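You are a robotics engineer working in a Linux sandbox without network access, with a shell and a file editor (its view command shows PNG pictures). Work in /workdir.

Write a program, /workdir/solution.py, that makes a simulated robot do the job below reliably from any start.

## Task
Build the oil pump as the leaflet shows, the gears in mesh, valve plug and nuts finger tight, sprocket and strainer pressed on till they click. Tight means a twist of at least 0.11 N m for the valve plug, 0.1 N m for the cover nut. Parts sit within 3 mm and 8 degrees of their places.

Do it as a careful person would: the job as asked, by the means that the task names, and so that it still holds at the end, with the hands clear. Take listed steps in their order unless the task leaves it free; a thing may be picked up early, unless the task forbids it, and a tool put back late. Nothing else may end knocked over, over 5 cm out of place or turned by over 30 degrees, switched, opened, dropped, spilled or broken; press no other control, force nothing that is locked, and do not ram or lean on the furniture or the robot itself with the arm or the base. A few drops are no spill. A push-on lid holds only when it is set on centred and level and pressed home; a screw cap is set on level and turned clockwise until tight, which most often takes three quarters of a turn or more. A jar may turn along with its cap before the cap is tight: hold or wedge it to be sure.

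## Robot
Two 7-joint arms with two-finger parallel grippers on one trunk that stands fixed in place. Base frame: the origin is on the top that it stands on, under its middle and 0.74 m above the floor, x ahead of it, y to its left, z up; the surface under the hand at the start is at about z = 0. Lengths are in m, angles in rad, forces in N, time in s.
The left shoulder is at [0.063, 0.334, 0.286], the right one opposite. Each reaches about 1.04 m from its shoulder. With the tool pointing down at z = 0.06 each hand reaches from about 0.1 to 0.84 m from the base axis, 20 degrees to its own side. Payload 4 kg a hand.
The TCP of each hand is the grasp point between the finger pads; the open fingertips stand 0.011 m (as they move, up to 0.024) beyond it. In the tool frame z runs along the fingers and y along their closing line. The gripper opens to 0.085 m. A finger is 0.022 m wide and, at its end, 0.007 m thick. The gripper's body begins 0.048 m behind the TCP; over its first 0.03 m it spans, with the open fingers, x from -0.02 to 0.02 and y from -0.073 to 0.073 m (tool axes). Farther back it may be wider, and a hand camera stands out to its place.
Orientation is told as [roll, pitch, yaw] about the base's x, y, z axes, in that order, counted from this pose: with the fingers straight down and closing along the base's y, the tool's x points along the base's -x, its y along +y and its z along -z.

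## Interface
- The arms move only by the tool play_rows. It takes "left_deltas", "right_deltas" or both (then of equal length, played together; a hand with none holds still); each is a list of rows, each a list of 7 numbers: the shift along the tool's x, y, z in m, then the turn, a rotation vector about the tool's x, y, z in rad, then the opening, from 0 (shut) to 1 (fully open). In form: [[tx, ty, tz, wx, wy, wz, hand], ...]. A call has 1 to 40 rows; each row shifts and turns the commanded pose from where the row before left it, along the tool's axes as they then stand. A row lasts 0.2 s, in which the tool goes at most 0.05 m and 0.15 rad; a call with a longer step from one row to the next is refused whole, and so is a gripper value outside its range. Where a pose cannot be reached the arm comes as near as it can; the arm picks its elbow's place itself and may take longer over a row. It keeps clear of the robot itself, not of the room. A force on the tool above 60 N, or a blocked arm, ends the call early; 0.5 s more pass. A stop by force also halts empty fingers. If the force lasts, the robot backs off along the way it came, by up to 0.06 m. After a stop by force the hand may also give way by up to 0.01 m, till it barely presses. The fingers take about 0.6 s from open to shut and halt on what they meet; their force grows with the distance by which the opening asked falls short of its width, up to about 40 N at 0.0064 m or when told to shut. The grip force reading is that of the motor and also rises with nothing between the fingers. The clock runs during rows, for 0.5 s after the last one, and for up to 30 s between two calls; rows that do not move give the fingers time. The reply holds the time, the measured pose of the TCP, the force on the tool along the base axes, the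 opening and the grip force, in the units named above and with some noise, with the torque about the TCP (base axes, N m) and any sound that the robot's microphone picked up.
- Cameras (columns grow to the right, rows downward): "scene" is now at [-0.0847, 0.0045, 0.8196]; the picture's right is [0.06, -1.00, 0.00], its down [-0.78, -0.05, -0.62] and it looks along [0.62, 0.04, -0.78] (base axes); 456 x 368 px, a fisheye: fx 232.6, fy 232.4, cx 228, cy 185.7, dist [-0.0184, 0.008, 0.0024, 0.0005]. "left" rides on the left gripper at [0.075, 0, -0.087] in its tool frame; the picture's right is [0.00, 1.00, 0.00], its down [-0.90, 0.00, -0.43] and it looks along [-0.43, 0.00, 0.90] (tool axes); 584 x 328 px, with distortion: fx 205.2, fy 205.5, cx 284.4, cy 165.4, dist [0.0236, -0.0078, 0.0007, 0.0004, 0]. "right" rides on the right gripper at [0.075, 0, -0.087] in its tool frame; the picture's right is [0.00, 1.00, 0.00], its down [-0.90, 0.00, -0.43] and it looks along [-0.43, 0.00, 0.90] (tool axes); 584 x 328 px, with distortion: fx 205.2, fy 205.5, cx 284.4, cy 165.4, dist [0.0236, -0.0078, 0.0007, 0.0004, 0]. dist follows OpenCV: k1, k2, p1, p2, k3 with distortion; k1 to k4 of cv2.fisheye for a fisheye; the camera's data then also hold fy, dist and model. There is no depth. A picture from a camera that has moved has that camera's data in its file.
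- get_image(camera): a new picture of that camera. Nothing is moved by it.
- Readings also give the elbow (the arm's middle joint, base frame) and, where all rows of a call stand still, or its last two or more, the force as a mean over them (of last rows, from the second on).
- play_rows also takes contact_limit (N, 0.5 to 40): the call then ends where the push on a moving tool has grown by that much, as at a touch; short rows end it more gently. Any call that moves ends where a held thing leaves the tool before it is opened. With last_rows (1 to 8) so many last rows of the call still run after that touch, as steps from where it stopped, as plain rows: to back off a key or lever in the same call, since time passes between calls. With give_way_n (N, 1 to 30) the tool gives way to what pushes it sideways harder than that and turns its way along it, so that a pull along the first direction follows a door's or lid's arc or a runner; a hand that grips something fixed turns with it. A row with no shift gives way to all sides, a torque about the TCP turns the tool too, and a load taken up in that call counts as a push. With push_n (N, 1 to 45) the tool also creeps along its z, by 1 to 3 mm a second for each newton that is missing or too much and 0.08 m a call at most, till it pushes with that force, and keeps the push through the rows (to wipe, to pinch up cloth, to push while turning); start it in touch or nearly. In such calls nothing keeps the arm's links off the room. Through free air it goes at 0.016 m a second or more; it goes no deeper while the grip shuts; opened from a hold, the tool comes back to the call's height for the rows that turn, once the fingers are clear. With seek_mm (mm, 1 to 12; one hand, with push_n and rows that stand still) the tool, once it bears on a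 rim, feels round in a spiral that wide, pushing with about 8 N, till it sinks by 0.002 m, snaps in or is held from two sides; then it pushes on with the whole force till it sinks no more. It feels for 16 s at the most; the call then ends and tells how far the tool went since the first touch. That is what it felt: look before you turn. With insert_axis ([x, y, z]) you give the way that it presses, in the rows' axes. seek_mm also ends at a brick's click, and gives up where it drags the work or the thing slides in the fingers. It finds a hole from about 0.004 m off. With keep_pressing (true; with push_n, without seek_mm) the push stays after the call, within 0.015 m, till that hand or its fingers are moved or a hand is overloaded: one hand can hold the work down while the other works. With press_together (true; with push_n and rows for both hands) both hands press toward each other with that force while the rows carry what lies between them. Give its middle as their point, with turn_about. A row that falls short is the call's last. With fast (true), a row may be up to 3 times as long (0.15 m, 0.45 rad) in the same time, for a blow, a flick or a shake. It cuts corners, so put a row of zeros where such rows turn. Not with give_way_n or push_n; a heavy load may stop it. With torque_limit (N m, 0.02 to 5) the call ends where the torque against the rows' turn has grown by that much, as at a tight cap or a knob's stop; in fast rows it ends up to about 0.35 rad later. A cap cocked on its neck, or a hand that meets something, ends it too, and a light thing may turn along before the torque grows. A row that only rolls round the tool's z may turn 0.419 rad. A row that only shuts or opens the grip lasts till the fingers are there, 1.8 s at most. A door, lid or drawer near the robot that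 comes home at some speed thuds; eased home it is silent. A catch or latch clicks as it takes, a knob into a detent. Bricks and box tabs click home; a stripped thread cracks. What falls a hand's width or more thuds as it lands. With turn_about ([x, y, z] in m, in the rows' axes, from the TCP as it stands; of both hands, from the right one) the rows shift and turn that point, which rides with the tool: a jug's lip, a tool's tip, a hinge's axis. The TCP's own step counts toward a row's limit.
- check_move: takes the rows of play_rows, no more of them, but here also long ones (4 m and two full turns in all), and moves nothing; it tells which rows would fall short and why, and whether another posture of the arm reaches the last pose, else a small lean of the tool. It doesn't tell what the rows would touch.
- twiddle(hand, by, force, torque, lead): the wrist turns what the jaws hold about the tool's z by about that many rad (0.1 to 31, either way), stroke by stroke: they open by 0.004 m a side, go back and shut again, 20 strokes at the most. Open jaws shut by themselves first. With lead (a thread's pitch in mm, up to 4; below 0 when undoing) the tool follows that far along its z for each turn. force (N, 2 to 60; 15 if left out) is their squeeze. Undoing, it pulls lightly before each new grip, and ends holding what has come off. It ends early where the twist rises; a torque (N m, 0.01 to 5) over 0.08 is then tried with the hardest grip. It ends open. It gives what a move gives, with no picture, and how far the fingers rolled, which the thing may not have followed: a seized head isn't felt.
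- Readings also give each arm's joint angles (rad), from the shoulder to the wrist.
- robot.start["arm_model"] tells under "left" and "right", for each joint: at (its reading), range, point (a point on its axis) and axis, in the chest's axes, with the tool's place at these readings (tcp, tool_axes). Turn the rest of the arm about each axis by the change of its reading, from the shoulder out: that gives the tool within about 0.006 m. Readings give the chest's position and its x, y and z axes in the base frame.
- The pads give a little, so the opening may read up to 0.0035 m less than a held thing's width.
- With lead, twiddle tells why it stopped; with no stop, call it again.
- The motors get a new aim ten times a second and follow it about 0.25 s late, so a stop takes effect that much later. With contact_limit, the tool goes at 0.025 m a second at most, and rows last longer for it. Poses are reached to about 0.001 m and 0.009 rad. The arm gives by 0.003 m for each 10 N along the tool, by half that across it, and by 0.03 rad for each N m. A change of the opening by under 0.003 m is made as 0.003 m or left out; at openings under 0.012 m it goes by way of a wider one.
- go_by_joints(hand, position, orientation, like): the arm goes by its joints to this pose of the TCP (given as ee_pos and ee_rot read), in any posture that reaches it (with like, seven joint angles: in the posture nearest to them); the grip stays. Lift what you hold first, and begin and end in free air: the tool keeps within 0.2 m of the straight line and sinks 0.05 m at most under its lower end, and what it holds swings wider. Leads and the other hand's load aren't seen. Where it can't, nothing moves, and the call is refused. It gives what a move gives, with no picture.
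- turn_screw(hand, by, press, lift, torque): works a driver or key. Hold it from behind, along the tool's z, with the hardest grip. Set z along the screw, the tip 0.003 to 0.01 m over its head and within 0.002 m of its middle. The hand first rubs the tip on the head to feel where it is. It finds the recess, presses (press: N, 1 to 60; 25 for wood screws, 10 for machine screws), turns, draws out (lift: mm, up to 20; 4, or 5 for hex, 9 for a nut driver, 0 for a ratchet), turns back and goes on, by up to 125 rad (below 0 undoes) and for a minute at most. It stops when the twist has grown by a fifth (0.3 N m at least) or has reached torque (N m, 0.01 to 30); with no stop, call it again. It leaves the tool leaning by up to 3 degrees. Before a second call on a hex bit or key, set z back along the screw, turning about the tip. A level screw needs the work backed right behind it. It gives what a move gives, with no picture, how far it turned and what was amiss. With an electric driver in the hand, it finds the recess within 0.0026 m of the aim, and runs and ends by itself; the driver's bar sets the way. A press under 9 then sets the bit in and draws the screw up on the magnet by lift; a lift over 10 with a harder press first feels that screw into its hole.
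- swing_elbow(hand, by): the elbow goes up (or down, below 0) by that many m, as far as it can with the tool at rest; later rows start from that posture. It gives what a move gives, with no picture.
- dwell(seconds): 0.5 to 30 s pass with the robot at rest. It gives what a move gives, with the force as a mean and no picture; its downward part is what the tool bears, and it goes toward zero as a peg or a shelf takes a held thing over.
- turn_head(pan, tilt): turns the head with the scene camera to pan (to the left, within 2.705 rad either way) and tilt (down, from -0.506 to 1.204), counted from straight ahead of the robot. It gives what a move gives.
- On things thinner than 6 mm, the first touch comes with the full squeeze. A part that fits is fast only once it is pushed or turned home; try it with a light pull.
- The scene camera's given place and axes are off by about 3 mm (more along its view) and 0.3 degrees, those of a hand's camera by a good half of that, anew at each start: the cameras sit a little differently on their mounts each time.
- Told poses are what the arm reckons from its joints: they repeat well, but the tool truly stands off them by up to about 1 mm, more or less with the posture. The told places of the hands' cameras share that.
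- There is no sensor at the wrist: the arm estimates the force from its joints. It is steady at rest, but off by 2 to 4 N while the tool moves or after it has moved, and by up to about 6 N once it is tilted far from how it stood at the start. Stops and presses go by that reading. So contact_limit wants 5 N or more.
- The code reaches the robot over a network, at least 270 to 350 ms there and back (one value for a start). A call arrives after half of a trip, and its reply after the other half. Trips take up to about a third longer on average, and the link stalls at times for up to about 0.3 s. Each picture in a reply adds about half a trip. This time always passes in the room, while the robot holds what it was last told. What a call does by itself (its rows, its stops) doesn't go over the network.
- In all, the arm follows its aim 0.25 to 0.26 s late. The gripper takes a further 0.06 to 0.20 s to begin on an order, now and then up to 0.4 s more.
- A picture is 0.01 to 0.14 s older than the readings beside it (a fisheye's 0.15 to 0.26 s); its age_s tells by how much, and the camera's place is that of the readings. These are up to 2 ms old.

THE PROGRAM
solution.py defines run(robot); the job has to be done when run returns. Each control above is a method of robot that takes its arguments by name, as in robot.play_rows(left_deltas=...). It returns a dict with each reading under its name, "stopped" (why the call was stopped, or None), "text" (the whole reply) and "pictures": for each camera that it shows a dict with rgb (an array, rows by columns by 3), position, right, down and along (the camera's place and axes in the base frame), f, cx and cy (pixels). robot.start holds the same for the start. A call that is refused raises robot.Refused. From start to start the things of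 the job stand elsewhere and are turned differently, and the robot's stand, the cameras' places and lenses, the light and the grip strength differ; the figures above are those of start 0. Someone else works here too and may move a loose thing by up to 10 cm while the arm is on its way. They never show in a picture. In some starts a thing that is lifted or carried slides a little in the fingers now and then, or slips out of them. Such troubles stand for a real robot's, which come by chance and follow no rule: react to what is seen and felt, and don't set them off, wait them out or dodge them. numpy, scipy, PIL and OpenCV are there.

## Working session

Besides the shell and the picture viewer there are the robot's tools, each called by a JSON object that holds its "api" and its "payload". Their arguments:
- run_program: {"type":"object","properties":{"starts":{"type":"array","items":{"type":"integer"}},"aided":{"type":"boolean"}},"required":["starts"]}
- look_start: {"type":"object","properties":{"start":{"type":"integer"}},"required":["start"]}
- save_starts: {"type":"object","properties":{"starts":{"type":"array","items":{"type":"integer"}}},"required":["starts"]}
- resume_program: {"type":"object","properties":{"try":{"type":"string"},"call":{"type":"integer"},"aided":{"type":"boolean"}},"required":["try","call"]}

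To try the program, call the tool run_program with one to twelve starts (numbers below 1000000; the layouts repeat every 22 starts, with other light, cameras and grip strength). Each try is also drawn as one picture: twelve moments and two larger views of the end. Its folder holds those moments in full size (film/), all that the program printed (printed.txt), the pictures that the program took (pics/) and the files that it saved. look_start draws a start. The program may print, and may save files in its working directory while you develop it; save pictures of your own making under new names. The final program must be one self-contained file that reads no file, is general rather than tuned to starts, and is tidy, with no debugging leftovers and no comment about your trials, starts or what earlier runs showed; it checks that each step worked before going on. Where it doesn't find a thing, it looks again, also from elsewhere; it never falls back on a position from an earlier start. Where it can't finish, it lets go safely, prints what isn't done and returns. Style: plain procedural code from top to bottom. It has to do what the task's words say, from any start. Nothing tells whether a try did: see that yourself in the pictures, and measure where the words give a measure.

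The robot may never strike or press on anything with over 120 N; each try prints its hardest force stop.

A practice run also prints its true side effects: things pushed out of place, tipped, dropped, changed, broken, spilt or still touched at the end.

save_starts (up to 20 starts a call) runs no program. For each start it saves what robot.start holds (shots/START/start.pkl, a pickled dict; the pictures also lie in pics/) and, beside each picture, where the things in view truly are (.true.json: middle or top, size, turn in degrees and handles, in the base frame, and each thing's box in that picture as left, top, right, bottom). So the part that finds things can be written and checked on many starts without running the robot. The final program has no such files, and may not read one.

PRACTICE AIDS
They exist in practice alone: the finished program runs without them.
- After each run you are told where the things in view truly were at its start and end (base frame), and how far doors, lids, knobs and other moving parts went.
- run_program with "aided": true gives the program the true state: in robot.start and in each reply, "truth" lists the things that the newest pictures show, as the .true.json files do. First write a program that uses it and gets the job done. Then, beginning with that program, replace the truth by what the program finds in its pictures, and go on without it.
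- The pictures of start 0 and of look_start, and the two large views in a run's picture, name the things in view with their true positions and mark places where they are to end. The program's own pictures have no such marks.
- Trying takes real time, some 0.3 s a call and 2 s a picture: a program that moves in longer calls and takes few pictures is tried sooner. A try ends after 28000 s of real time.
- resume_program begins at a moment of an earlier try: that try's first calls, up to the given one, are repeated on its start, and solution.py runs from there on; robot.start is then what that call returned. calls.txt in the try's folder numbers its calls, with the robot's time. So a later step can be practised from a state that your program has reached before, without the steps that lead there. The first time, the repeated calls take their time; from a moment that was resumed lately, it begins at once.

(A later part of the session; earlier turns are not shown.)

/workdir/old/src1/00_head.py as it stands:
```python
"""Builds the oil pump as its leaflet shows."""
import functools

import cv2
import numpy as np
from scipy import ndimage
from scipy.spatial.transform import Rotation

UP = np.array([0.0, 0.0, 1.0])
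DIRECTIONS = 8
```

```bash
cd /workdir; cp solution.py old/sol_019.py; python3 dev/sum.py 019 | cut -c1-1500; awk '$1>=255' runs/019_start1/log.txt | cut -c1-330 | head -24
```

```text
019_start1 523.9s spin:h0.5 | idle:h0.0 | driv:h0.3 | {the piston isn't where it was@151},{the fingers met something beside the piston@169},down,down,SLID@219[-0.4 1.1 -0.5]t90/96,down,SLID@246[ 0. -0.8 1.6]t90/96,!!248 REFUSED go_by_joints it found no way there; nothing moved,{go_by_joints was refused: it found no way there; nothing moved@248},down,SLID@250[ 0.1 -0.2 1.8]t90/96,!!251 REFUSED go_by_joints it found no way there; nothing moved,{go_by_joints was refused: it found no way there; nothing moved@251},down,SLID@253[ 0.5 -0.5 1.9]t90/96,!!254 REFUSED go_by_joints it found no way there; nothing moved,{go_by_joints was refused: it found no way there; nothing moved@254},down,SLID@256[ 0.8 -0.6 2. ]t90/96,!!257 REFUSED go_by_joints it found no way there; nothing moved,{go_by_joints was refused: it found no way there; nothing moved@257},down,SLID@259[ 1.1 -0.7 2.1]t90/96,!!260 REFUSED go_by_joints it found no way there; nothing moved,{go_by_joints was refused: it found no way there; nothing moved@260},down,SLID@262[ 1.1 -0.8 2.1]t90/96,!!263 REFUSED go_by_joints it found no way there; nothing moved,{go_by_joints was refused: it found no way there; nothing moved@263},down,SLID@265[ 1.3 -0.8 2.1]t90/96,!!266 REFUSED go_by_joints it found no way there; nothing moved,{go_by_joints was refused: it found no way there; nothing moved@266},down,SLID@268[ 1.3 -0.8 2.2]t90/96,!!269 REFUSED go_by_joints it found no way there; nothing moved,{go_by_joints was refused: it found no way the
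019_start3 1866.8s spin:h-0.9 | idle:h0.5 | driv:h0.6 | pist:v0.41,h0.0 | spri:v0.39,h0.0 | plug:h-0.0 | gask:h0.2 | cove:h-0.8 | nut:h-0.2 | nut:h0.2 | nut:h-0.1 | nut:down,h-0.5 | spro:snap,h1.2 | stra:snap,h1.2
019_start4 2012.7s spin:h0.0 | idle:h0.6 | driv:h0.9 | pist:v0.67,h0.0 | spri:v0.30,h0.0 | plug:{the fingers didn't close on the plug as planned@240},{the plug isn't where it was@252},h0.3 | gask:{the fingers didn't close on the gasket as planned@308},h-0.1 | cove:h-0.9 | nut:h-0.3 | nut:h-0.1 | nut:h-0.1 | nut:h-0.2 | spro:snap,h1.3 | stra:SLID@596[ 1.9 -2. -0.3]t10/0,feel,SLID@604[ 2.6 -5. 0.8]t19/0,feel,hNone,{the strainer didn't stay in its place@631},down,snap,h1.6
019_start5 2378.9s spin:h-0.1 | idle:thud,{the idler gear slipped out of the fingers@99},hunt@99,{no grip on the idler gear was found@137},{no grip on the idler gear was found@143},down,SLID@193[-0.2 1.3 -3.4]t0/0,h-0.1 | driv:h0.5 | pist:v0.63,h0.0 | spri:v0.47,h0.0 | plug:down,SLID@369[-0.2 0.7 -2.4]t0/0,feel,feel,feel,{the plug doesn't go in@391},down,h0.1 | gask:h0.1 | cove:SLID@495[-0.4 1.3 -0.5]t5/0,feel,h-1.1 | nut:h-0.3 | nut:h-0.3 | nut:h-0.0 | nut:down,h-0.2 | spro:snap,h1.0 | stra:!!766 REFUSED go_by_joints it found no way there; nothing moved,{go_by_joints was refused: it found no way there; nothing moved@766},down,{the strainer slipped out of the fingers@793},hunt@793,snap,h0.9
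 255  509.2     . play_r l 1r [ 0. -0. -0.]  (420.1 -105.4 304.5 t127.2 y-217.0) gap 14.1 F [ 3.6  2.8 -2.9]  
 256  509.2     . picture left
 256  509.2   < check_grip left piston(442.6 -123.3 7.0 t95.7 y27.0) s0.31 {} = 0.2860 [0.0s]
 256  509.2       in_hand (3.9 0.2 31.7 t137.0 y-231.7) -> (3.7 0.2 31.6 t137.0 y-231.7)  true-est [ 0.8 -0.6  2. ] tilt 90/96
 257  509.2   REFUSED go_by_joints it found no way there; nothing moved
 257  509.2  PRINT Trying again: go_by_joints was refused: it found no way there; nothing moved.
 257  509.2  > set_down left
 258  511.3     . play_r l 1r [ 0. -0. -0.]  (420.1 -105.4 304.5 t127.2 y-217.0) gap 14.1 F [ 3.6  2.7 -3. ]  
 259  511.3     . picture left
 259  511.3   < check_grip left piston(442.6 -123.3 7.0 t95.7 y27.0) s0.31 {} = 0.3371 [0.0s]
 259  511.3       in_hand (3.7 0.2 31.6 t137.0 y-231.7) -> (3.5 0.2 31.4 t137.0 y-231.7)  true-est [ 1.1 -0.7  2.1] tilt 90/96
 260  511.3   REFUSED go_by_joints it found no way there; nothing moved
 260  511.3  PRINT Trying again: go_by_joints was refused: it found no way there; nothing moved.
 260  511.3  > set_down left
 261  513.4     . play_r l 1r [ 0. -0. -0.]  (420.1 -105.4 304.5 t127.2 y-217.0) gap 14.1 F [ 3.7  2.8 -3. ]  
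 262  513.4     . picture left
 262  513.4   < check_grip left piston(442.6 -123.3 7.0 t95.7 y27.0) s0.31 {} = 0.2937 [0.0s]
 262  513.4       in_hand (3.5 0.2 31.4 t137.0 y-231.7) -> (3.4 0.2 31.4 t137.0 y-231.7)  true-est [ 1.1 -0.8  2.1] tilt 90/96
 263  513.4   REFUSED go_by_joints it found no way there; nothing moved
 263  513.4  PRINT Trying again: go_by_joints was refused: it found no way there; nothing moved.
 263  513.4  > set_down left
 264  515.5     . play_r l 1r [ 0. -0. -0.]  (420.1 -105.4 304.5 t127.2 y-217.0) gap 14.1 F [ 3.7  2.8 -3. ]  
 265  515.5     . picture left
 265  515.5   < check_grip left piston(442.6 -123.3 7.0 t95.7 y27.0) s0.31 {} = 0.3162 [0.0s]
```

View /workdir/runs/019_start3/film.png

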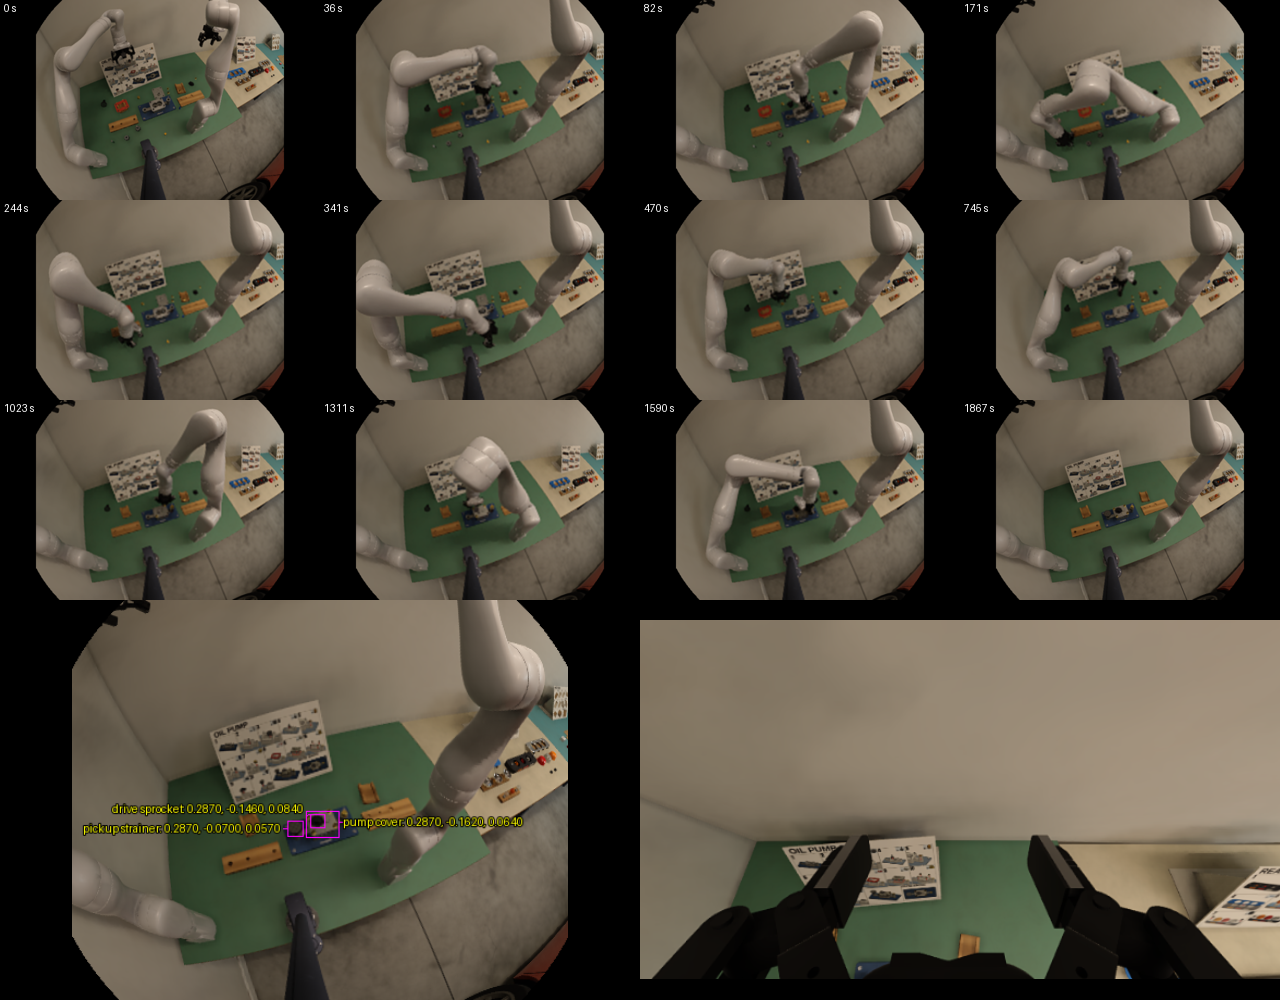

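```bash
cd /workdir && ls && wc -l src/* && cat src/00_head.py src/10*.py
```

```text
dev
old
pics
runs
shots
solution.py
src
start0
   90 src/00_head.py
   74 src/10_shapes.py
  111 src/20_models.py
   56 src/25_arm.py
  193 src/30_vision.py
  226 src/35_find.py
  212 src/40_motion.py
  129 src/45_look.py
  149 src/50_grasp.py
  370 src/60_build.py
 1610 total
"""Builds the oil pump as its leaflet shows.

Every thing on the bench has a simple solid model that is fitted to the edges and colours in the hand cameras'
pictures. Poses are 4 x 4 matrices in the base frame, lengths are in m unless a table says mm.
"""
import functools

import cv2
import numpy as np
from scipy import ndimage
from scipy.spatial import cKDTree
from scipy.spatial.transform import Rotation

HANDS = ('left', 'right')
UP = np.array([0.0, 0.0, 1.0])
bot = {}
bench = {}
things = []


class Setback(Exception):
    """A step went wrong, and can be tried again."""


class Stuck(Exception):
    """The job can't be taken further."""


def of_kind(*kinds):
    return [thing for thing in things if thing['kind'] in kinds]


def others_than(*left_out):
    return [thing for thing in things if not any(thing is out for out in left_out) and thing['pose'] is not None]


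def middle_of(thing):
    return spot(thing['pose'], model_of(thing['kind'])['middle'])


# ---------------------------------------------------------------- poses

def unit(v):
    return v / np.maximum(np.linalg.norm(v, axis=-1, keepdims=True), 1e-12)


def turned(vector):
    vector = np.asarray(vector, float)
    pose = np.tile(np.eye(4), vector.shape[:-1] + (1, 1))
    pose[..., :3, :3] = Rotation.from_rotvec(vector.reshape(-1, 3)).as_matrix().reshape(vector.shape + (3,))
    return pose


def about_y(angle):
    return turned(np.multiply.outer(angle, [0, 1, 0]))


def about_z(angle):
    return turned(np.multiply.outer(angle, UP))


def every(degrees, first=0):
    return np.radians(np.arange(first, 360, degrees))


def shift(vector):
    vector = np.asarray(vector, float)
    pose = np.tile(np.eye(4), vector.shape[:-1] + (1, 1))
    pose[..., :3, 3] = vector
    return pose


def inverse(pose):
    return np.linalg.inv(pose)


def carry(pose, points):
    return points @ pose[..., :3, :3].swapaxes(-1, -2) + pose[..., None, :3, 3]


def spot(pose, point):
    return pose[..., :3, :3] @ np.asarray(point, float) + pose[..., :3, 3]


def turn_of(pose):
    return Rotation.from_matrix(pose[..., :3, :3]).as_rotvec()


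def tilt_of(pose):
    return np.arccos(np.clip(pose[..., 2, 2], -1, 1))


# ---------------------------------------------------------------- shapes of the things (mm)

def circle(diameter, x=0.0, y=0.0, corners=48):
    a = np.arange(corners) * 2 * np.pi / corners
    return np.stack([x + diameter / 2 * np.cos(a), y + diameter / 2 * np.sin(a)], 1)


def hexagon(across_flats, x=0.0, y=0.0):
    return circle(across_flats / np.cos(np.pi / 6), x, y, 6)


def slab(length, width, corner=0.1, x=0.0, y=0.0):
    a = np.linspace(0, np.pi / 2, 7 if corner > 1 else 2)
    arcs = []
    for k, (sx, sy) in enumerate(((1, 1), (-1, 1), (-1, -1), (1, -1))):
        arcs.append(np.stack([x + sx * (length / 2 - corner) + corner * np.cos(a + k * np.pi / 2),
                              y + sy * (width / 2 - corner) + corner * np.sin(a + k * np.pi / 2)], 1))
    return np.concatenate(arcs)


def toothed(teeth, flank):
    """Outline of a wheel; flank lists (radius, half thickness) from a tooth's root to its tip."""
    r, half = np.array(flank, float).T
    r, a = np.r_[r, r[::-1]], np.r_[-np.arcsin(half / r), np.arcsin(half / r)[::-1]]
    a = (a + np.arange(teeth)[:, None] * 2 * np.pi / teeth).ravel()
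    return np.tile(r, teeth)[:, None] * np.stack([np.cos(a), np.sin(a)], 1)


def solid(outline, low, high, colour, foot=1.0):
    """An outline drawn up from low to high, scaled by foot at its low end; colour None cuts a hole."""
    return dict(outline=outline, low=low, high=high, colour=colour, foot=foot)


# How surely each material shows as each colour label.
LOOKS = {None: {}, 'steel': dict(grey=1, black=0.7), 'mirror': dict(grey=1, black=1, dim=0.6), 'black': dict(black=1, grey=0.6, dim=0.3),
         'plate': dict(plate=1), 'blue': dict(blue=1, plate=0.2), 'wood': dict(wood=1), 'brass': dict(brass=1), 'red': dict(red=1),
         'paper': dict(grey=1, black=1, plate=1, blue=1, wood=1, brass=1, red=1, dim=1)}
STUDS = [(sx * 38.0, sy * 29.0) for sx in (-1, 1) for sy in (-1, 1)]
AXLE = 15.5
INLET, VALVE = -92.0, 82.0
GEAR = toothed(9, [(11.2, 2.3), (14.2, 2.45), (16.5, 1.7), (18.4, 0.6)])
SHAPES = {
    'pump': (1, [solid(slab(250, 124, 8, -4), 0, 10, 'plate'), solid(slab(91, 73, 7), 10, 48, 'steel'),
                 solid(slab(97.5, 79.5, 9), 48, 52.5, 'steel'), solid(slab(160, 20, 0.1, -5), 10, 31, 'steel'),
                 solid(circle(30, INLET), 10, 41, 'steel'), solid(circle(28, VALVE), 10, 67, 'steel')]
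             + [solid(circle(7.6, *s), 52.5, 70.5, 'steel') for s in STUDS]
             + [solid(hexagon(10, sx * 111 - 4, sy * 48), 10, 16, 'steel') for sx in (-1, 1) for sy in (-1, 1)]
             + [solid(circle(39.6, s * AXLE), 28.5, 52.5, None) for s in (-1, 1)]
             + [solid(circle(12.2, s * AXLE), 14, 28.5, None) for s in (-1, 1)]
             + [solid(circle(16.4, INLET), 20, 41, None), solid(circle(15, VALVE), 14, 67, None)]),
    'spindle': (48, [solid(circle(11.8), 0.5, 44.3, 'mirror')]),
    'idler gear': (9, [solid(GEAR, 0, 24, 'mirror'), solid(circle(12.6), 0, 24, None)]),
    'drive gear': (9, [solid(circle(11.8), 0, 11.5, 'mirror'), solid(GEAR, 11.5, 35.5, 'mirror'), solid(circle(11.8), 35.5, 73.5, 'mirror')]),
    'piston': (48, [solid(circle(13.8), 1, 19.5, 'brass'), solid(circle(6.5), 19.5, 24, 'brass')]),
    'spring': (48, [solid(circle(12.4), 0.5, 23.5, 'blue'), solid(circle(8.6), 0.5, 23.5, None)]),
    'plug': (6, [solid(circle(13.8), 0.5, 8.5, 'brass'), solid(circle(22.5), 8.5, 10, 'brass'), solid(hexagon(18.5), 10, 21.3, 'brass')]),
    'gasket': (2, [solid(slab(98, 80, 9), 0, 2, 'red')] + [solid(circle(8.6, *s), 0, 2, None) for s in STUDS]
               + [solid(circle(40.4, s * AXLE), 0, 2, None) for s in (-1, 1)]),
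    'cover': (1, [solid(slab(97.5, 79.5, 9), 0, 9.5, 'steel'), solid(circle(26, -AXLE), 9.5, 21.5, 'steel'),
                  solid(circle(18, AXLE), 9.5, 13.5, 'steel'), solid(circle(12.7, -AXLE), 0, 21.5, None)]
              + [solid(circle(9.5, *s), 0, 9.5, None) for s in STUDS]),
    'nut': (6, [solid(circle(16.6), 0, 2.5, 'brass'), solid(hexagon(12.9), 2.5, 10, 'brass'), solid(circle(8.5), 0, 10, None)]),
    'sprocket': (16, [solid(toothed(16, [(20.5, 3.2), (24.8, 0.5)]), 2.5, 7, 'black'), solid(circle(23.8), 0, 19, 'black')]),
    'strainer': (48, [solid(circle(15.8), 0, 11.3, 'black'), solid(circle(21), 11.3, 13, 'black'), solid(circle(17.4), 13, 37, 'black'),
                      solid(circle(47.8), 37, 47.5, 'black', 0.38), solid(circle(47.8), 47.5, 57.8, 'black')]),
    'gear block': (1, [solid(slab(210, 64, 3), 0, 16, 'wood')] + [solid(circle(d, x), 2, 16, None) for d, x in ((13.5, -84), (13.5, 12), (18.5, 79))]),
    'valve block': (1, [solid(slab(210, 76, 3), 0, 12, 'wood'), solid(circle(5.5, 37, -14), 12, 24, 'wood')]
                    + [solid(circle(d, x, -14), 4, 12, None) for d, x in ((19.5, -10), (15.5, 85))]),
    'column': (48, [solid(circle(102), 0, 330, 'paper')]),
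    'leaflet': (2, [solid(slab(297, 420), 0, 2, 'paper')]),
    'rest': (2, [solid(slab(66, 92), 0, 5.5, 'wood')] + [solid(slab(10, 92, 0.1, s * 26), 5.5, 16.3, 'wood') for s in (-1, 1)]),
}
```

```bash
cd /workdir && cat src/20*.py src/25*.py src/30*.py
```

```text
def filled(model, grid, points):
    cell = ((points - model['corner']) / model['cell']).astype(np.int32)
    return grid[tuple(np.clip(cell[..., i], 0, grid.shape[i] - 1) for i in range(3))]


def solid_edges(piece, spacing):
    """Samples along a solid's rims and upright edges, with the normals of the two faces that meet there."""
    top = np.c_[piece['outline'], np.full(len(piece['outline']), piece['high'])] / 1000
    low = np.c_[piece['outline'] * piece['foot'], np.full(len(top), piece['low'])] / 1000
    ahead = np.roll(top, -1, 0) - top
    side = unit(np.cross(ahead, top - low)) * (1 if piece['colour'] else -1)
    length = np.linalg.norm(ahead, axis=1)
    run = np.r_[0, np.cumsum(length)]
    s = np.arange(spacing / 2, run[-1], spacing)
    i = np.searchsorted(run, s) - 1
    share = ((s - run[i]) / length[i])[:, None]
    rows = []
    for rim, cap in ((low, -UP), (top, UP)):
        points = rim[i] + share * (np.roll(rim, -1, 0) - rim)[i]
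        rows.append(np.stack([points, unit(ahead)[i], side[i], np.tile(cap, (len(i), 1))], 1))
    height = (piece['high'] - piece['low']) / 1000
    for z in np.arange(spacing / 2, height, spacing) / height:
        rows.append(np.stack([low + z * (top - low), unit(top - low), side, np.roll(side, 1, 0)], 1))
    return np.concatenate(rows)


@functools.cache
def model_of(kind):
    """Voxels, surface points and edge samples of a kind of thing, in its own frame (m)."""
    fold, pieces = SHAPES[kind]
    reach = np.concatenate([p['outline'] for p in pieces])
    low = np.r_[reach.min(0), min(p['low'] for p in pieces)] / 1000
    high = np.r_[reach.max(0), max(p['high'] for p in pieces)] / 1000
    size = np.linalg.norm(high - low)
    cell = 0.0005 if size < 0.14 else 0.001
    corner = low - 3 * cell
    grid = np.zeros(np.round((high - corner) / cell).astype(int)[[2, 0, 1]] + 3, np.uint8)
    for piece in pieces:
        paint = list(LOOKS).index(piece['colour'])
        z0, z1 = (round((piece[end] / 1000 - corner[2]) / cell) for end in ('low', 'high'))
        for z in range(z0, z1):
            scale = 1 + (piece['foot'] - 1) * (z1 - z - 0.5) / (z1 - z0)
            outline = ((piece['outline'] * scale / 1000 - corner[:2]) / cell - 0.5)[:, ::-1]
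            cv2.fillPoly(grid[z], [np.round(outline * 16).astype(np.int32)], paint, shift=4)
    body = grid.transpose(1, 2, 0) > 0
    core = ndimage.binary_erosion(body)
    model = dict(kind=kind, fold=fold, corner=corner, cell=cell, size=size, middle=(low + high) / 2, height=high[2],
                 core=core, body=body, outlines={})
    edges = [solid_edges(p, np.clip(size / 60, 0.0007, 0.002)) for p in pieces]
    owner = np.concatenate([np.full(len(e), k) for k, e in enumerate(edges)])
    edges = np.concatenate(edges)
    point, tangent, first, second = edges.transpose(1, 0, 2)
    blunt = (first * second).sum(1) > 0.9
    wings = [np.where(blunt[:, None], first, np.cross(tangent, first)), np.cross(tangent, second)]
    quarters = np.stack([a * wings[0] + b * wings[1] for a in (-1, 1) for b in (-1, 1)], 1)
    inside = filled(model, body, point[:, None] + 1.6 * cell * quarters)
    count = inside.sum(1)
    outward = (quarters * np.where(inside, -1, 1)[..., None]).sum(1)
    for normal in (first, second):
        normal *= np.sign((normal * outward).sum(1))[:, None]
    real = np.where(blunt, count == 2, count % 2 == 1)
    model['edges'], model['owner'], model['hollow'] = edges[real], owner[real], count[real] == 3
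    skin = (np.argwhere(body & ~core) + 0.5) * cell + corner
    for name, spacing in (('skin', 2 * cell), ('hull', 0.003)):
        model[name] = skin[np.unique(np.floor((skin - corner) / spacing) @ [1, 1e3, 1e6], return_index=True)[1]]
    paints = filled(model, grid.transpose(1, 2, 0), model['skin'])
    model['skins'] = {list(LOOKS)[paint]: model['skin'][paints == paint] for paint in np.unique(paints)}
    bulk = (2 * np.argwhere(body[::2, ::2, ::2]) + 0.5) * cell + corner
    model['balance'], model['bulk'] = bulk.mean(0), bulk[np.random.default_rng(0).integers(len(bulk), size=400)]
    return model


def in_sight(model, points, eye):
    steps = np.arange(3 * model['cell'], min(model['size'], 0.13), 1.7 * model['cell'])
    rays = points[:, None] + unit(eye - points)[:, None] * steps[:, None]
    return ~filled(model, model['core'], rays).any(1)


def visible_edges(model, eye, count):
    """So many edge samples seen from eye: rows of point, tangent, weight and sample number."""
    point, tangent, first, second = model['edges'].transpose(1, 0, 2)
    facing = [((eye - point) * normal).sum(1) > 0 for normal in (first, second)]
    contour = (facing[0] != facing[1]) & ~model['hollow']
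    crease = facing[0] & facing[1] & ((first * second).sum(1) < 0.6)
    length = np.linalg.norm(np.cross(tangent, unit(eye - point)), axis=1)
    keep = np.flatnonzero((contour | crease) & (length > 0.15))
    keep = keep[np.random.default_rng(0).permutation(len(keep))[:3 * count]]
    keep = np.resize(np.r_[keep[in_sight(model, point[keep], eye)], keep[:1]], count)
    weight = np.where(contour[keep], 1.0, 0.6) * length[keep]
    return np.c_[point[keep], tangent[keep], weight, keep].astype(np.float32)


def outlines_for(model, eyes, count):
    """Edge samples for many eye positions; those for like directions are worked out once."""
    pitch = 2 * np.pi / model['fold']
    spin = np.round(np.arctan2(eyes[:, 1], eyes[:, 0]) / pitch) * pitch
    spin = about_z(spin)[:, :3, :3].astype(np.float32)
    offset = np.einsum('hij,hi->hj', spin, eyes) - model['middle']
    fine = 6 if count < 100 else 16
    keys = np.c_[np.round(unit(offset) * fine), np.round(np.log(np.linalg.norm(offset, axis=1)) * fine / 4)].astype(int)
    rows = []
    for key in map(tuple, keys.tolist()):
        if (key, count) not in model['outlines']:
            eye = model['middle'] + unit(np.array(key[:3], float)) * np.exp(key[3] * 4 / fine)
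            model['outlines'][key, count] = visible_edges(model, eye, count)
        rows.append(model['outlines'][key, count])
    rows = np.array(rows)
    back = spin.transpose(0, 2, 1)
    return rows[..., :3] @ back, rows[..., 3:6] @ back, rows[..., 6]


# ---------------------------------------------------------------- the arms and grippers

SHOULDERS = {'left': np.array([0.06, 0.33, 0.286]), 'right': np.array([0.06, -0.33, 0.286])}
SIDES = {'left': 1, 'right': -1}
UPPER_ARM, FOREARM, WRIST = 0.4208, 0.3144, 0.3095
FULL_GAP = 0.085
DOWNWARD = about_y(np.pi)
CAMERA = shift([0.075, 0, -0.087]) @ about_y(-0.4452) @ about_z(np.pi / 2)


def fingertip(gap):
    """How far the fingertips stand beyond the TCP at this opening."""
    return np.sqrt(0.0567 ** 2 - (0.0372 - (FULL_GAP - gap) / 2) ** 2) - 0.0318


def gripper_boxes(narrow, wide):
    """Low and high corners of boxes that hold one half of the gripper as it opens from narrow to wide."""
    inner, outer, far, near = narrow / 2, wide / 2, fingertip(narrow), fingertip(wide)
    return np.array([[[-0.011, inner, near - 0.038], [0.011, outer + 0.007, far]],
                     [[-0.009, inner, near - 0.042], [0.009, outer + 0.0135, far - 0.006]],
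                     [[-0.014, inner + 0.002, near - 0.056], [0.014, outer + 0.034, far - 0.041]],
                     [[-0.020, inner + 0.002, -0.060], [0.020, outer / 2 + 0.056, far - 0.054]],
                     [[-0.020, -0.010, -0.097], [0.020, outer / 4 + 0.067, -0.048]],
                     [[-0.058, -0.010, -0.180], [0.099, 0.024, -0.083]],
                     [[-0.042, -0.010, -0.360], [0.042, 0.044, -0.083]]])


def box_corners(boxes):
    picks = np.indices((2, 2, 2)).reshape(3, -1).T
    return boxes[:, picks, [0, 1, 2]]


def joints_for(hand, tools):
    """Joint angles, elbow up, for these tool poses, and how far each posture is from its nearest limit (rad)."""
    side = SIDES[hand]
    wrist = spot(tools, [0, 0, -WRIST]) - SHOULDERS[hand]
    heading, distance = np.arctan2(wrist[..., 1], wrist[..., 0]), np.linalg.norm(wrist, axis=-1)
    bend = np.arccos(np.clip((distance ** 2 - UPPER_ARM ** 2 - FOREARM ** 2) / (2 * UPPER_ARM * FOREARM), -1, 1))
    lean = np.arccos(wrist[..., 2] / distance) - np.arctan2(FOREARM * np.sin(bend), UPPER_ARM + FOREARM * np.cos(bend))
    rest = inverse(about_z(heading) @ about_y(lean + bend)) @ tools @ about_z(np.pi)
    k = np.where(rest[..., 0, 2] >= 0, 1, -1)
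    angles = np.stack([-side * heading, lean, 0 * lean, bend, side * np.arctan2(k * rest[..., 1, 2], k * rest[..., 0, 2]),
                       k * tilt_of(rest), side * np.arctan2(k * rest[..., 2, 1], -k * rest[..., 2, 0])], -1)
    spare = np.minimum(np.array([2.9, 2.1, 1, 2.5, 3, 2.0, 3.0]) - np.abs(angles), 1).min(-1)
    return angles, np.minimum(spare, bend - 0.25)


def arm_at(hand, angles):
    """Elbow, wrist and tool pose at these joint angles."""
    side, q = SIDES[hand], np.moveaxis(np.asarray(angles, float), -1, 0)
    elbow = shift(SHOULDERS[hand]) @ about_z(-side * q[0]) @ about_y(q[1]) @ shift(UPPER_ARM * UP)
    wrist = elbow @ about_z(side * q[2]) @ about_y(q[3]) @ shift(FOREARM * UP)
    tool = wrist @ about_z(side * q[4]) @ about_y(q[5]) @ about_z(side * q[6] + np.pi) @ shift(WRIST * UP)
    return elbow[..., :3, 3], wrist[..., :3, 3], tool


# ---------------------------------------------------------------- pictures and fits

DIRECTIONS = 8

# Each colour against the mat's: the logarithms of red over green, blue over green and green, and their spreads.
COLOURS = {
    'mat': ((0.0, 0.0, -0.1), (0.05, 0.05, 0.45)),
    'grey': ((0.29, 0.17, 0.0), (0.07, 0.06, 0.6)),
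    'black': ((0.27, 0.19, -1.15), (0.1, 0.1, 0.4)),
    'plate': ((0.08, 0.46, -0.45), (0.07, 0.07, 0.4)),
    'blue': ((-0.08, 0.78, -0.9), (0.1, 0.18, 0.55)),
    'wood': ((0.57, -0.25, -0.05), (0.07, 0.08, 0.45)),
    'brass': ((0.32, -0.4, -0.2), (0.1, 0.28, 0.5)),
    'red': ((1.2, -0.08, -0.65), (0.17, 0.08, 0.35)),
}
LABELS = list(COLOURS) + ['dim', 'unknown']


def label_colours(rgb):
    """Each pixel's place in LABELS. Mirroring steel shows as a dim patch of the ground's own colour."""
    soft = cv2.GaussianBlur(rgb, (0, 0), 0.7) + 12
    green = (soft[..., 1] > 1.08 * soft[..., 0]) & (soft[..., 1] > 1.1 * soft[..., 2])
    if green.sum() > 3000:
        bot['mat'] = np.median(soft[green], 0)
    level = np.log(soft / bot['mat'])
    tone = level - level[..., 1:2] * np.float32([1, 0, 1])
    labels = np.argmin([(((tone[..., [0, 2, 1]] - np.float32(mean)) / np.float32(spread)) ** 2).sum(-1) + 2 * np.log(spread).sum()
                        for mean, spread in COLOURS.values()], 0).astype(np.uint8)
    ground = (labels == LABELS.index('mat')) | (labels == LABELS.index('plate'))
    labels[ground & (soft[..., 1] < 0.82 * cv2.medianBlur(soft[..., 1].clip(0, 255).astype(np.uint8), 41))] = LABELS.index('dim')
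    return labels


def prepare(picture, hand, gap):
    """A picture without its distortion, with its edge points and, for each direction, the nearest of them."""
    f, centre = picture['f'], np.array([picture['cx'], picture['cy']])
    height, width = picture['rgb'].shape[:2]
    lens = np.array([[f, 0, centre[0]], [0, picture['fy'], centre[1]], [0, 0, 1]])
    ideal = np.array([[f, 0, centre[0]], [0, f, centre[1]], [0, 0, 1]])
    maps = cv2.initUndistortRectifyMap(lens, np.array(picture['dist'], float), None, ideal, (width, height), cv2.CV_32FC1)
    rgb = cv2.remap(picture['rgb'].astype(np.float32), *maps, cv2.INTER_CUBIC, borderMode=cv2.BORDER_REPLICATE).clip(0, 255)
    soft = cv2.GaussianBlur(rgb, (0, 0), 0.6)
    gx, gy = (cv2.Scharr(soft, -1, *d, scale=1 / 32) for d in ((1, 0), (0, 1)))
    xx, yy, xy = (gx * gx).sum(2), (gy * gy).sum(2), (gx * gy).sum(2)
    angle = 0.5 * np.arctan2(2 * xy, xx - yy)
    steep = np.sqrt(np.hypot(xx - yy, 2 * xy))
    nx, ny = np.cos(angle), np.sin(angle)
    u, v = np.meshgrid(np.arange(width, dtype=np.float32), np.arange(height, dtype=np.float32))
    before, after = (cv2.remap(steep, u + s * nx, v + s * ny, cv2.INTER_LINEAR) for s in (-1, 1))
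    floor = 2.5 * np.median(steep) + 0.012 * soft.mean(2)
    ridge = (steep > before) & (steep >= after) & (steep > floor)
    offset = 0.5 * (after - before)[ridge] / (2 * steep - before - after)[ridge]
    strength = 1 - (floor / steep.clip(1e-6))[ridge] ** 2 * 0.8
    points = np.c_[u[ridge] + offset * nx[ridge], v[ridge] + offset * ny[ridge], strength]
    nearest = np.zeros((DIRECTIONS, height, width), np.uint16)
    for k in range(DIRECTIONS):
        chosen = ridge & (np.cos(2 * (angle - k * np.pi / DIRECTIONS)) > np.cos(0.8))
        labels = cv2.distanceTransformWithLabels((~chosen).astype(np.uint8), cv2.DIST_L2, 5, labelType=cv2.DIST_LABEL_PIXEL)[1]
        nearest[k] = np.r_[0, np.flatnonzero(chosen[ridge])][labels]
    axes = Rotation.from_matrix(np.array([picture['right'], picture['down'], picture['along']], float).T)
    told = shift(picture['position'] - np.mean(bot['bias'][hand], 0)) @ turned(axes.as_rotvec())
    view = dict(hand=hand, told=told, tool=told @ inverse(CAMERA), rgb=rgb.astype(np.uint8), f=f, centre=centre, labels=label_colours(rgb),
                points=points.astype(np.float32), nearest=nearest, fingers=np.full((height, width), 9, np.float16))
    mount_camera(view)
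    for corners in box_corners(gripper_boxes(gap, gap)[:4]):
        for side in (1, -1):
            uv, depth = project(view, carry(view['tool'], corners * [1, side, 1]))
            mask = cv2.fillConvexPoly(np.zeros((height, width), np.uint8), cv2.convexHull(np.rint(uv).astype(np.int32)), 1)
            view['fingers'][cv2.dilate(mask, np.ones((3, 3), np.uint8)) > 0] = 0
    view['fingers'][int(0.86 * height):] = 0
    view['depth'] = view['fingers']
    return view


def mount_camera(view):
    error = bot['mount'][view['hand']]
    pose = view['told'] @ shift(error[:3]) @ turned(error[3:])
    view['eye'], view['axes'] = pose[:3, 3], pose[:3, :3]


def project(view, points):
    """Pixels and depths of points in the base frame."""
    local = (points - view['eye']) @ view['axes']
    depth = np.maximum(local[..., 2], 0.01)
    return view['centre'] + view['f'] * local[..., :2] / depth[..., None], depth


def pixel_of(view, uv):
    height, width = view['fingers'].shape
    column, row = np.rint(uv[..., 0]), np.rint(uv[..., 1])
    inside = (column > 1) & (column < width - 2) & (row > 1) & (row < height - 2)
    return row.clip(0, height - 1).astype(np.int32), column.clip(0, width - 1).astype(np.int32), inside


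def depth_of(view, pose, skin, cell):
    """How far a surface is from the camera at each pixel."""
    uv, depth = project(view, carry(pose, skin))
    row, column, inside = pixel_of(view, uv)
    image = np.full(view['fingers'].shape, 9, np.float32)
    np.minimum.at(image, (row[inside], column[inside]), depth[inside].astype(np.float32))
    size = 5 if inside.any() and cell / np.median(depth[inside]) > 0.006 else 3
    return cv2.erode(image, np.ones((size, size), np.uint8))


def shows_as(material):
    return np.array([LOOKS[material].get(label, 0) for label in LABELS], np.float32)


def hide_behind(views, others):
    """Notes in each view what the fingers and these other things cover, and which colours they don't account for."""
    for view in views:
        view['depth'], view['fresh'] = view['fingers'].astype(np.float32), view['labels'].copy()
        rays = np.dstack([(np.indices(view['depth'].shape)[::-1].transpose(1, 2, 0) - view['centre']) / view['f'], np.ones(view['depth'].shape)]) @ view['axes'].T
        ground = view['eye'][:2] + rays[..., :2] * view['eye'][2] / np.maximum(-rays[..., 2:], 1e-3)
        known = ((ground < bench['low'] + 0.015) | (ground > bench['high'] - 0.015)).any(2) & (view['labels'] > 0)
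        for other in others:
            model = model_of(other['kind'])
            for material, skin in model['skins'].items():
                depth = depth_of(view, other['pose'], skin, model['cell'])
                view['depth'] = np.minimum(view['depth'], depth)
                wide, slim = (morph(np.uint8(depth < 9), np.ones((5, 5), np.uint8)) > 0 for morph in (cv2.dilate, cv2.erode))
                blends = ('dim', 'brass') if material in ('wood', 'red') else ('dim',)
                known |= wide & (shows_as(material) > 0.5)[view['labels']] | wide & ~slim & np.isin(LABELS, blends)[view['labels']]
        view['fresh'][known] = LABELS.index('unknown')


def match_edges(view, points, tangents, pivot):
    """For edge samples: the miss across the edge and the distance to the nearest like edge point (px), that point's
    strength, whether the sample can be seen, and how the miss changes as the thing shifts and turns about pivot."""
    axes = view['axes'].astype(np.float32)
    local = (points - view['eye'].astype(np.float32)) @ axes
    depth = np.maximum(local[..., 2:], 0.01)
    uv = view['centre'].astype(np.float32) + view['f'] * local[..., :2] / depth
    plane = np.cross(local, tangents @ axes)
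    plane /= np.hypot(plane[..., :1], plane[..., 1:2]) + 1e-9
    row, column, inside = pixel_of(view, uv)
    direction = np.rint(np.arctan2(plane[..., 1], plane[..., 0]) * (DIRECTIONS / np.pi)).astype(np.int32) % DIRECTIONS
    found = view['points'][view['nearest'][direction, row, column]]
    gap = found[..., :2] - uv
    miss = gap[..., 0] * plane[..., 0] + gap[..., 1] * plane[..., 1]
    along = np.abs(gap[..., 0] * plane[..., 1] - gap[..., 1] * plane[..., 0])
    distance = np.hypot(miss, np.maximum(along - 0.7, 0))
    seen = inside & (depth[..., 0] < view['depth'][row, column] + 0.005)
    push = (plane * (view['f'] / depth)) @ axes.T
    return miss, distance, found[..., 2], seen, np.concatenate([push, np.cross(points - pivot, push)], -1)


def fit_poses(model, views, poses, widths, count, free=np.eye(6)):
    """Moves many guessed poses onto the pictures' edges, with ever narrower catch widths (px), and scores them.
    The rows of free are the shifts and turns that are allowed."""
    ways = np.asarray(free, float) * np.r_[1, 1, 1, np.full(3, 3 / model['size'])]
    samples = [outlines_for(model, spot(inverse(poses), view['eye']), count) for view in views]
    for step, width in enumerate(list(widths) + [widths[-1]]):
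        pivots = spot(poses, model['middle'])
        normal, pull = np.zeros((len(poses), 6, 6)), np.zeros((len(poses), 6))
        got, possible = np.zeros(len(poses)), np.zeros(len(poses))
        single = poses.astype(np.float32)
        for view, (points, tangents, weight) in zip(views, samples):
            miss, distance, strength, seen, slope = match_edges(
                view, carry(single, points), tangents @ single[:, :3, :3].swapaxes(1, 2), pivots[:, None].astype(np.float32))
            trust = weight * seen * strength / (1 + (distance / width) ** 2) ** 2
            got += trust.sum(1)
            possible += (weight * np.where(seen, 1, 0.1)).sum(1)
            weighted = slope * trust[..., None]
            normal += weighted.swapaxes(1, 2) @ slope
            pull += (weighted * miss[..., None]).sum(1)
        if step == len(widths):
            return poses, got / (possible + 1e-6)
        normal = ways @ normal @ ways.T
        damping = 0.004 * width * np.trace(normal, axis1=1, axis2=2) / len(ways) + 1.0
        move = 1.4 * np.linalg.solve(normal + damping[:, None, None] * np.eye(len(ways)), (pull @ ways.T)[..., None])[..., 0] @ ways
        poses = shift(pivots + move[:, :3]) @ turned(move[:, 3:]) @ shift(-pivots) @ poses


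def calibrate(hand, pose, views):
    """Finds how a hand's camera truly sits on its mount, from views of the pump, which stands about at pose."""
    samples = [visible_edges(model_of('pump'), spot(inverse(pose), view['eye']), 1200) for view in views]
    firmness = np.r_[np.repeat([1 / 0.0015 ** 2, 2 / 0.003 ** 2], 3), 1e4, 1e4, 1 / 0.0007 ** 2, 10]
    for width in (4, 3, 3, 2, 2, 1.5, 1.5, 1, 1, 1, 0.7, 0.7):
        normal, pull = np.diag(firmness), -firmness * np.r_[bot['mount'][hand], 0, 0, pose[2, 3], 0]
        for view, rows in zip(views, samples):
            mount_camera(view)
            points = carry(pose, rows[:, :3])
            miss, distance, strength, seen, slope = match_edges(view, points, rows[:, 3:6] @ pose[:3, :3].T, pose[:3, 3])
            trust = 0.3 * rows[:, 6] * seen * strength / (1 + (distance / width) ** 2) ** 2
            slope = np.c_[-slope[:, :3] @ view['axes'], -np.cross(points - view['eye'], slope[:, :3]) @ view['axes'], slope[:, [0, 1, 2, 5]]]
            normal += (slope * trust[:, None]).T @ slope
            pull += slope.T @ (trust * miss)
        move = np.linalg.solve(normal, pull)
        bot['mount'][hand] = bot['mount'][hand] + move[:6]
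        pose = shift(move[6:9]) @ pose @ about_z(move[9])
```

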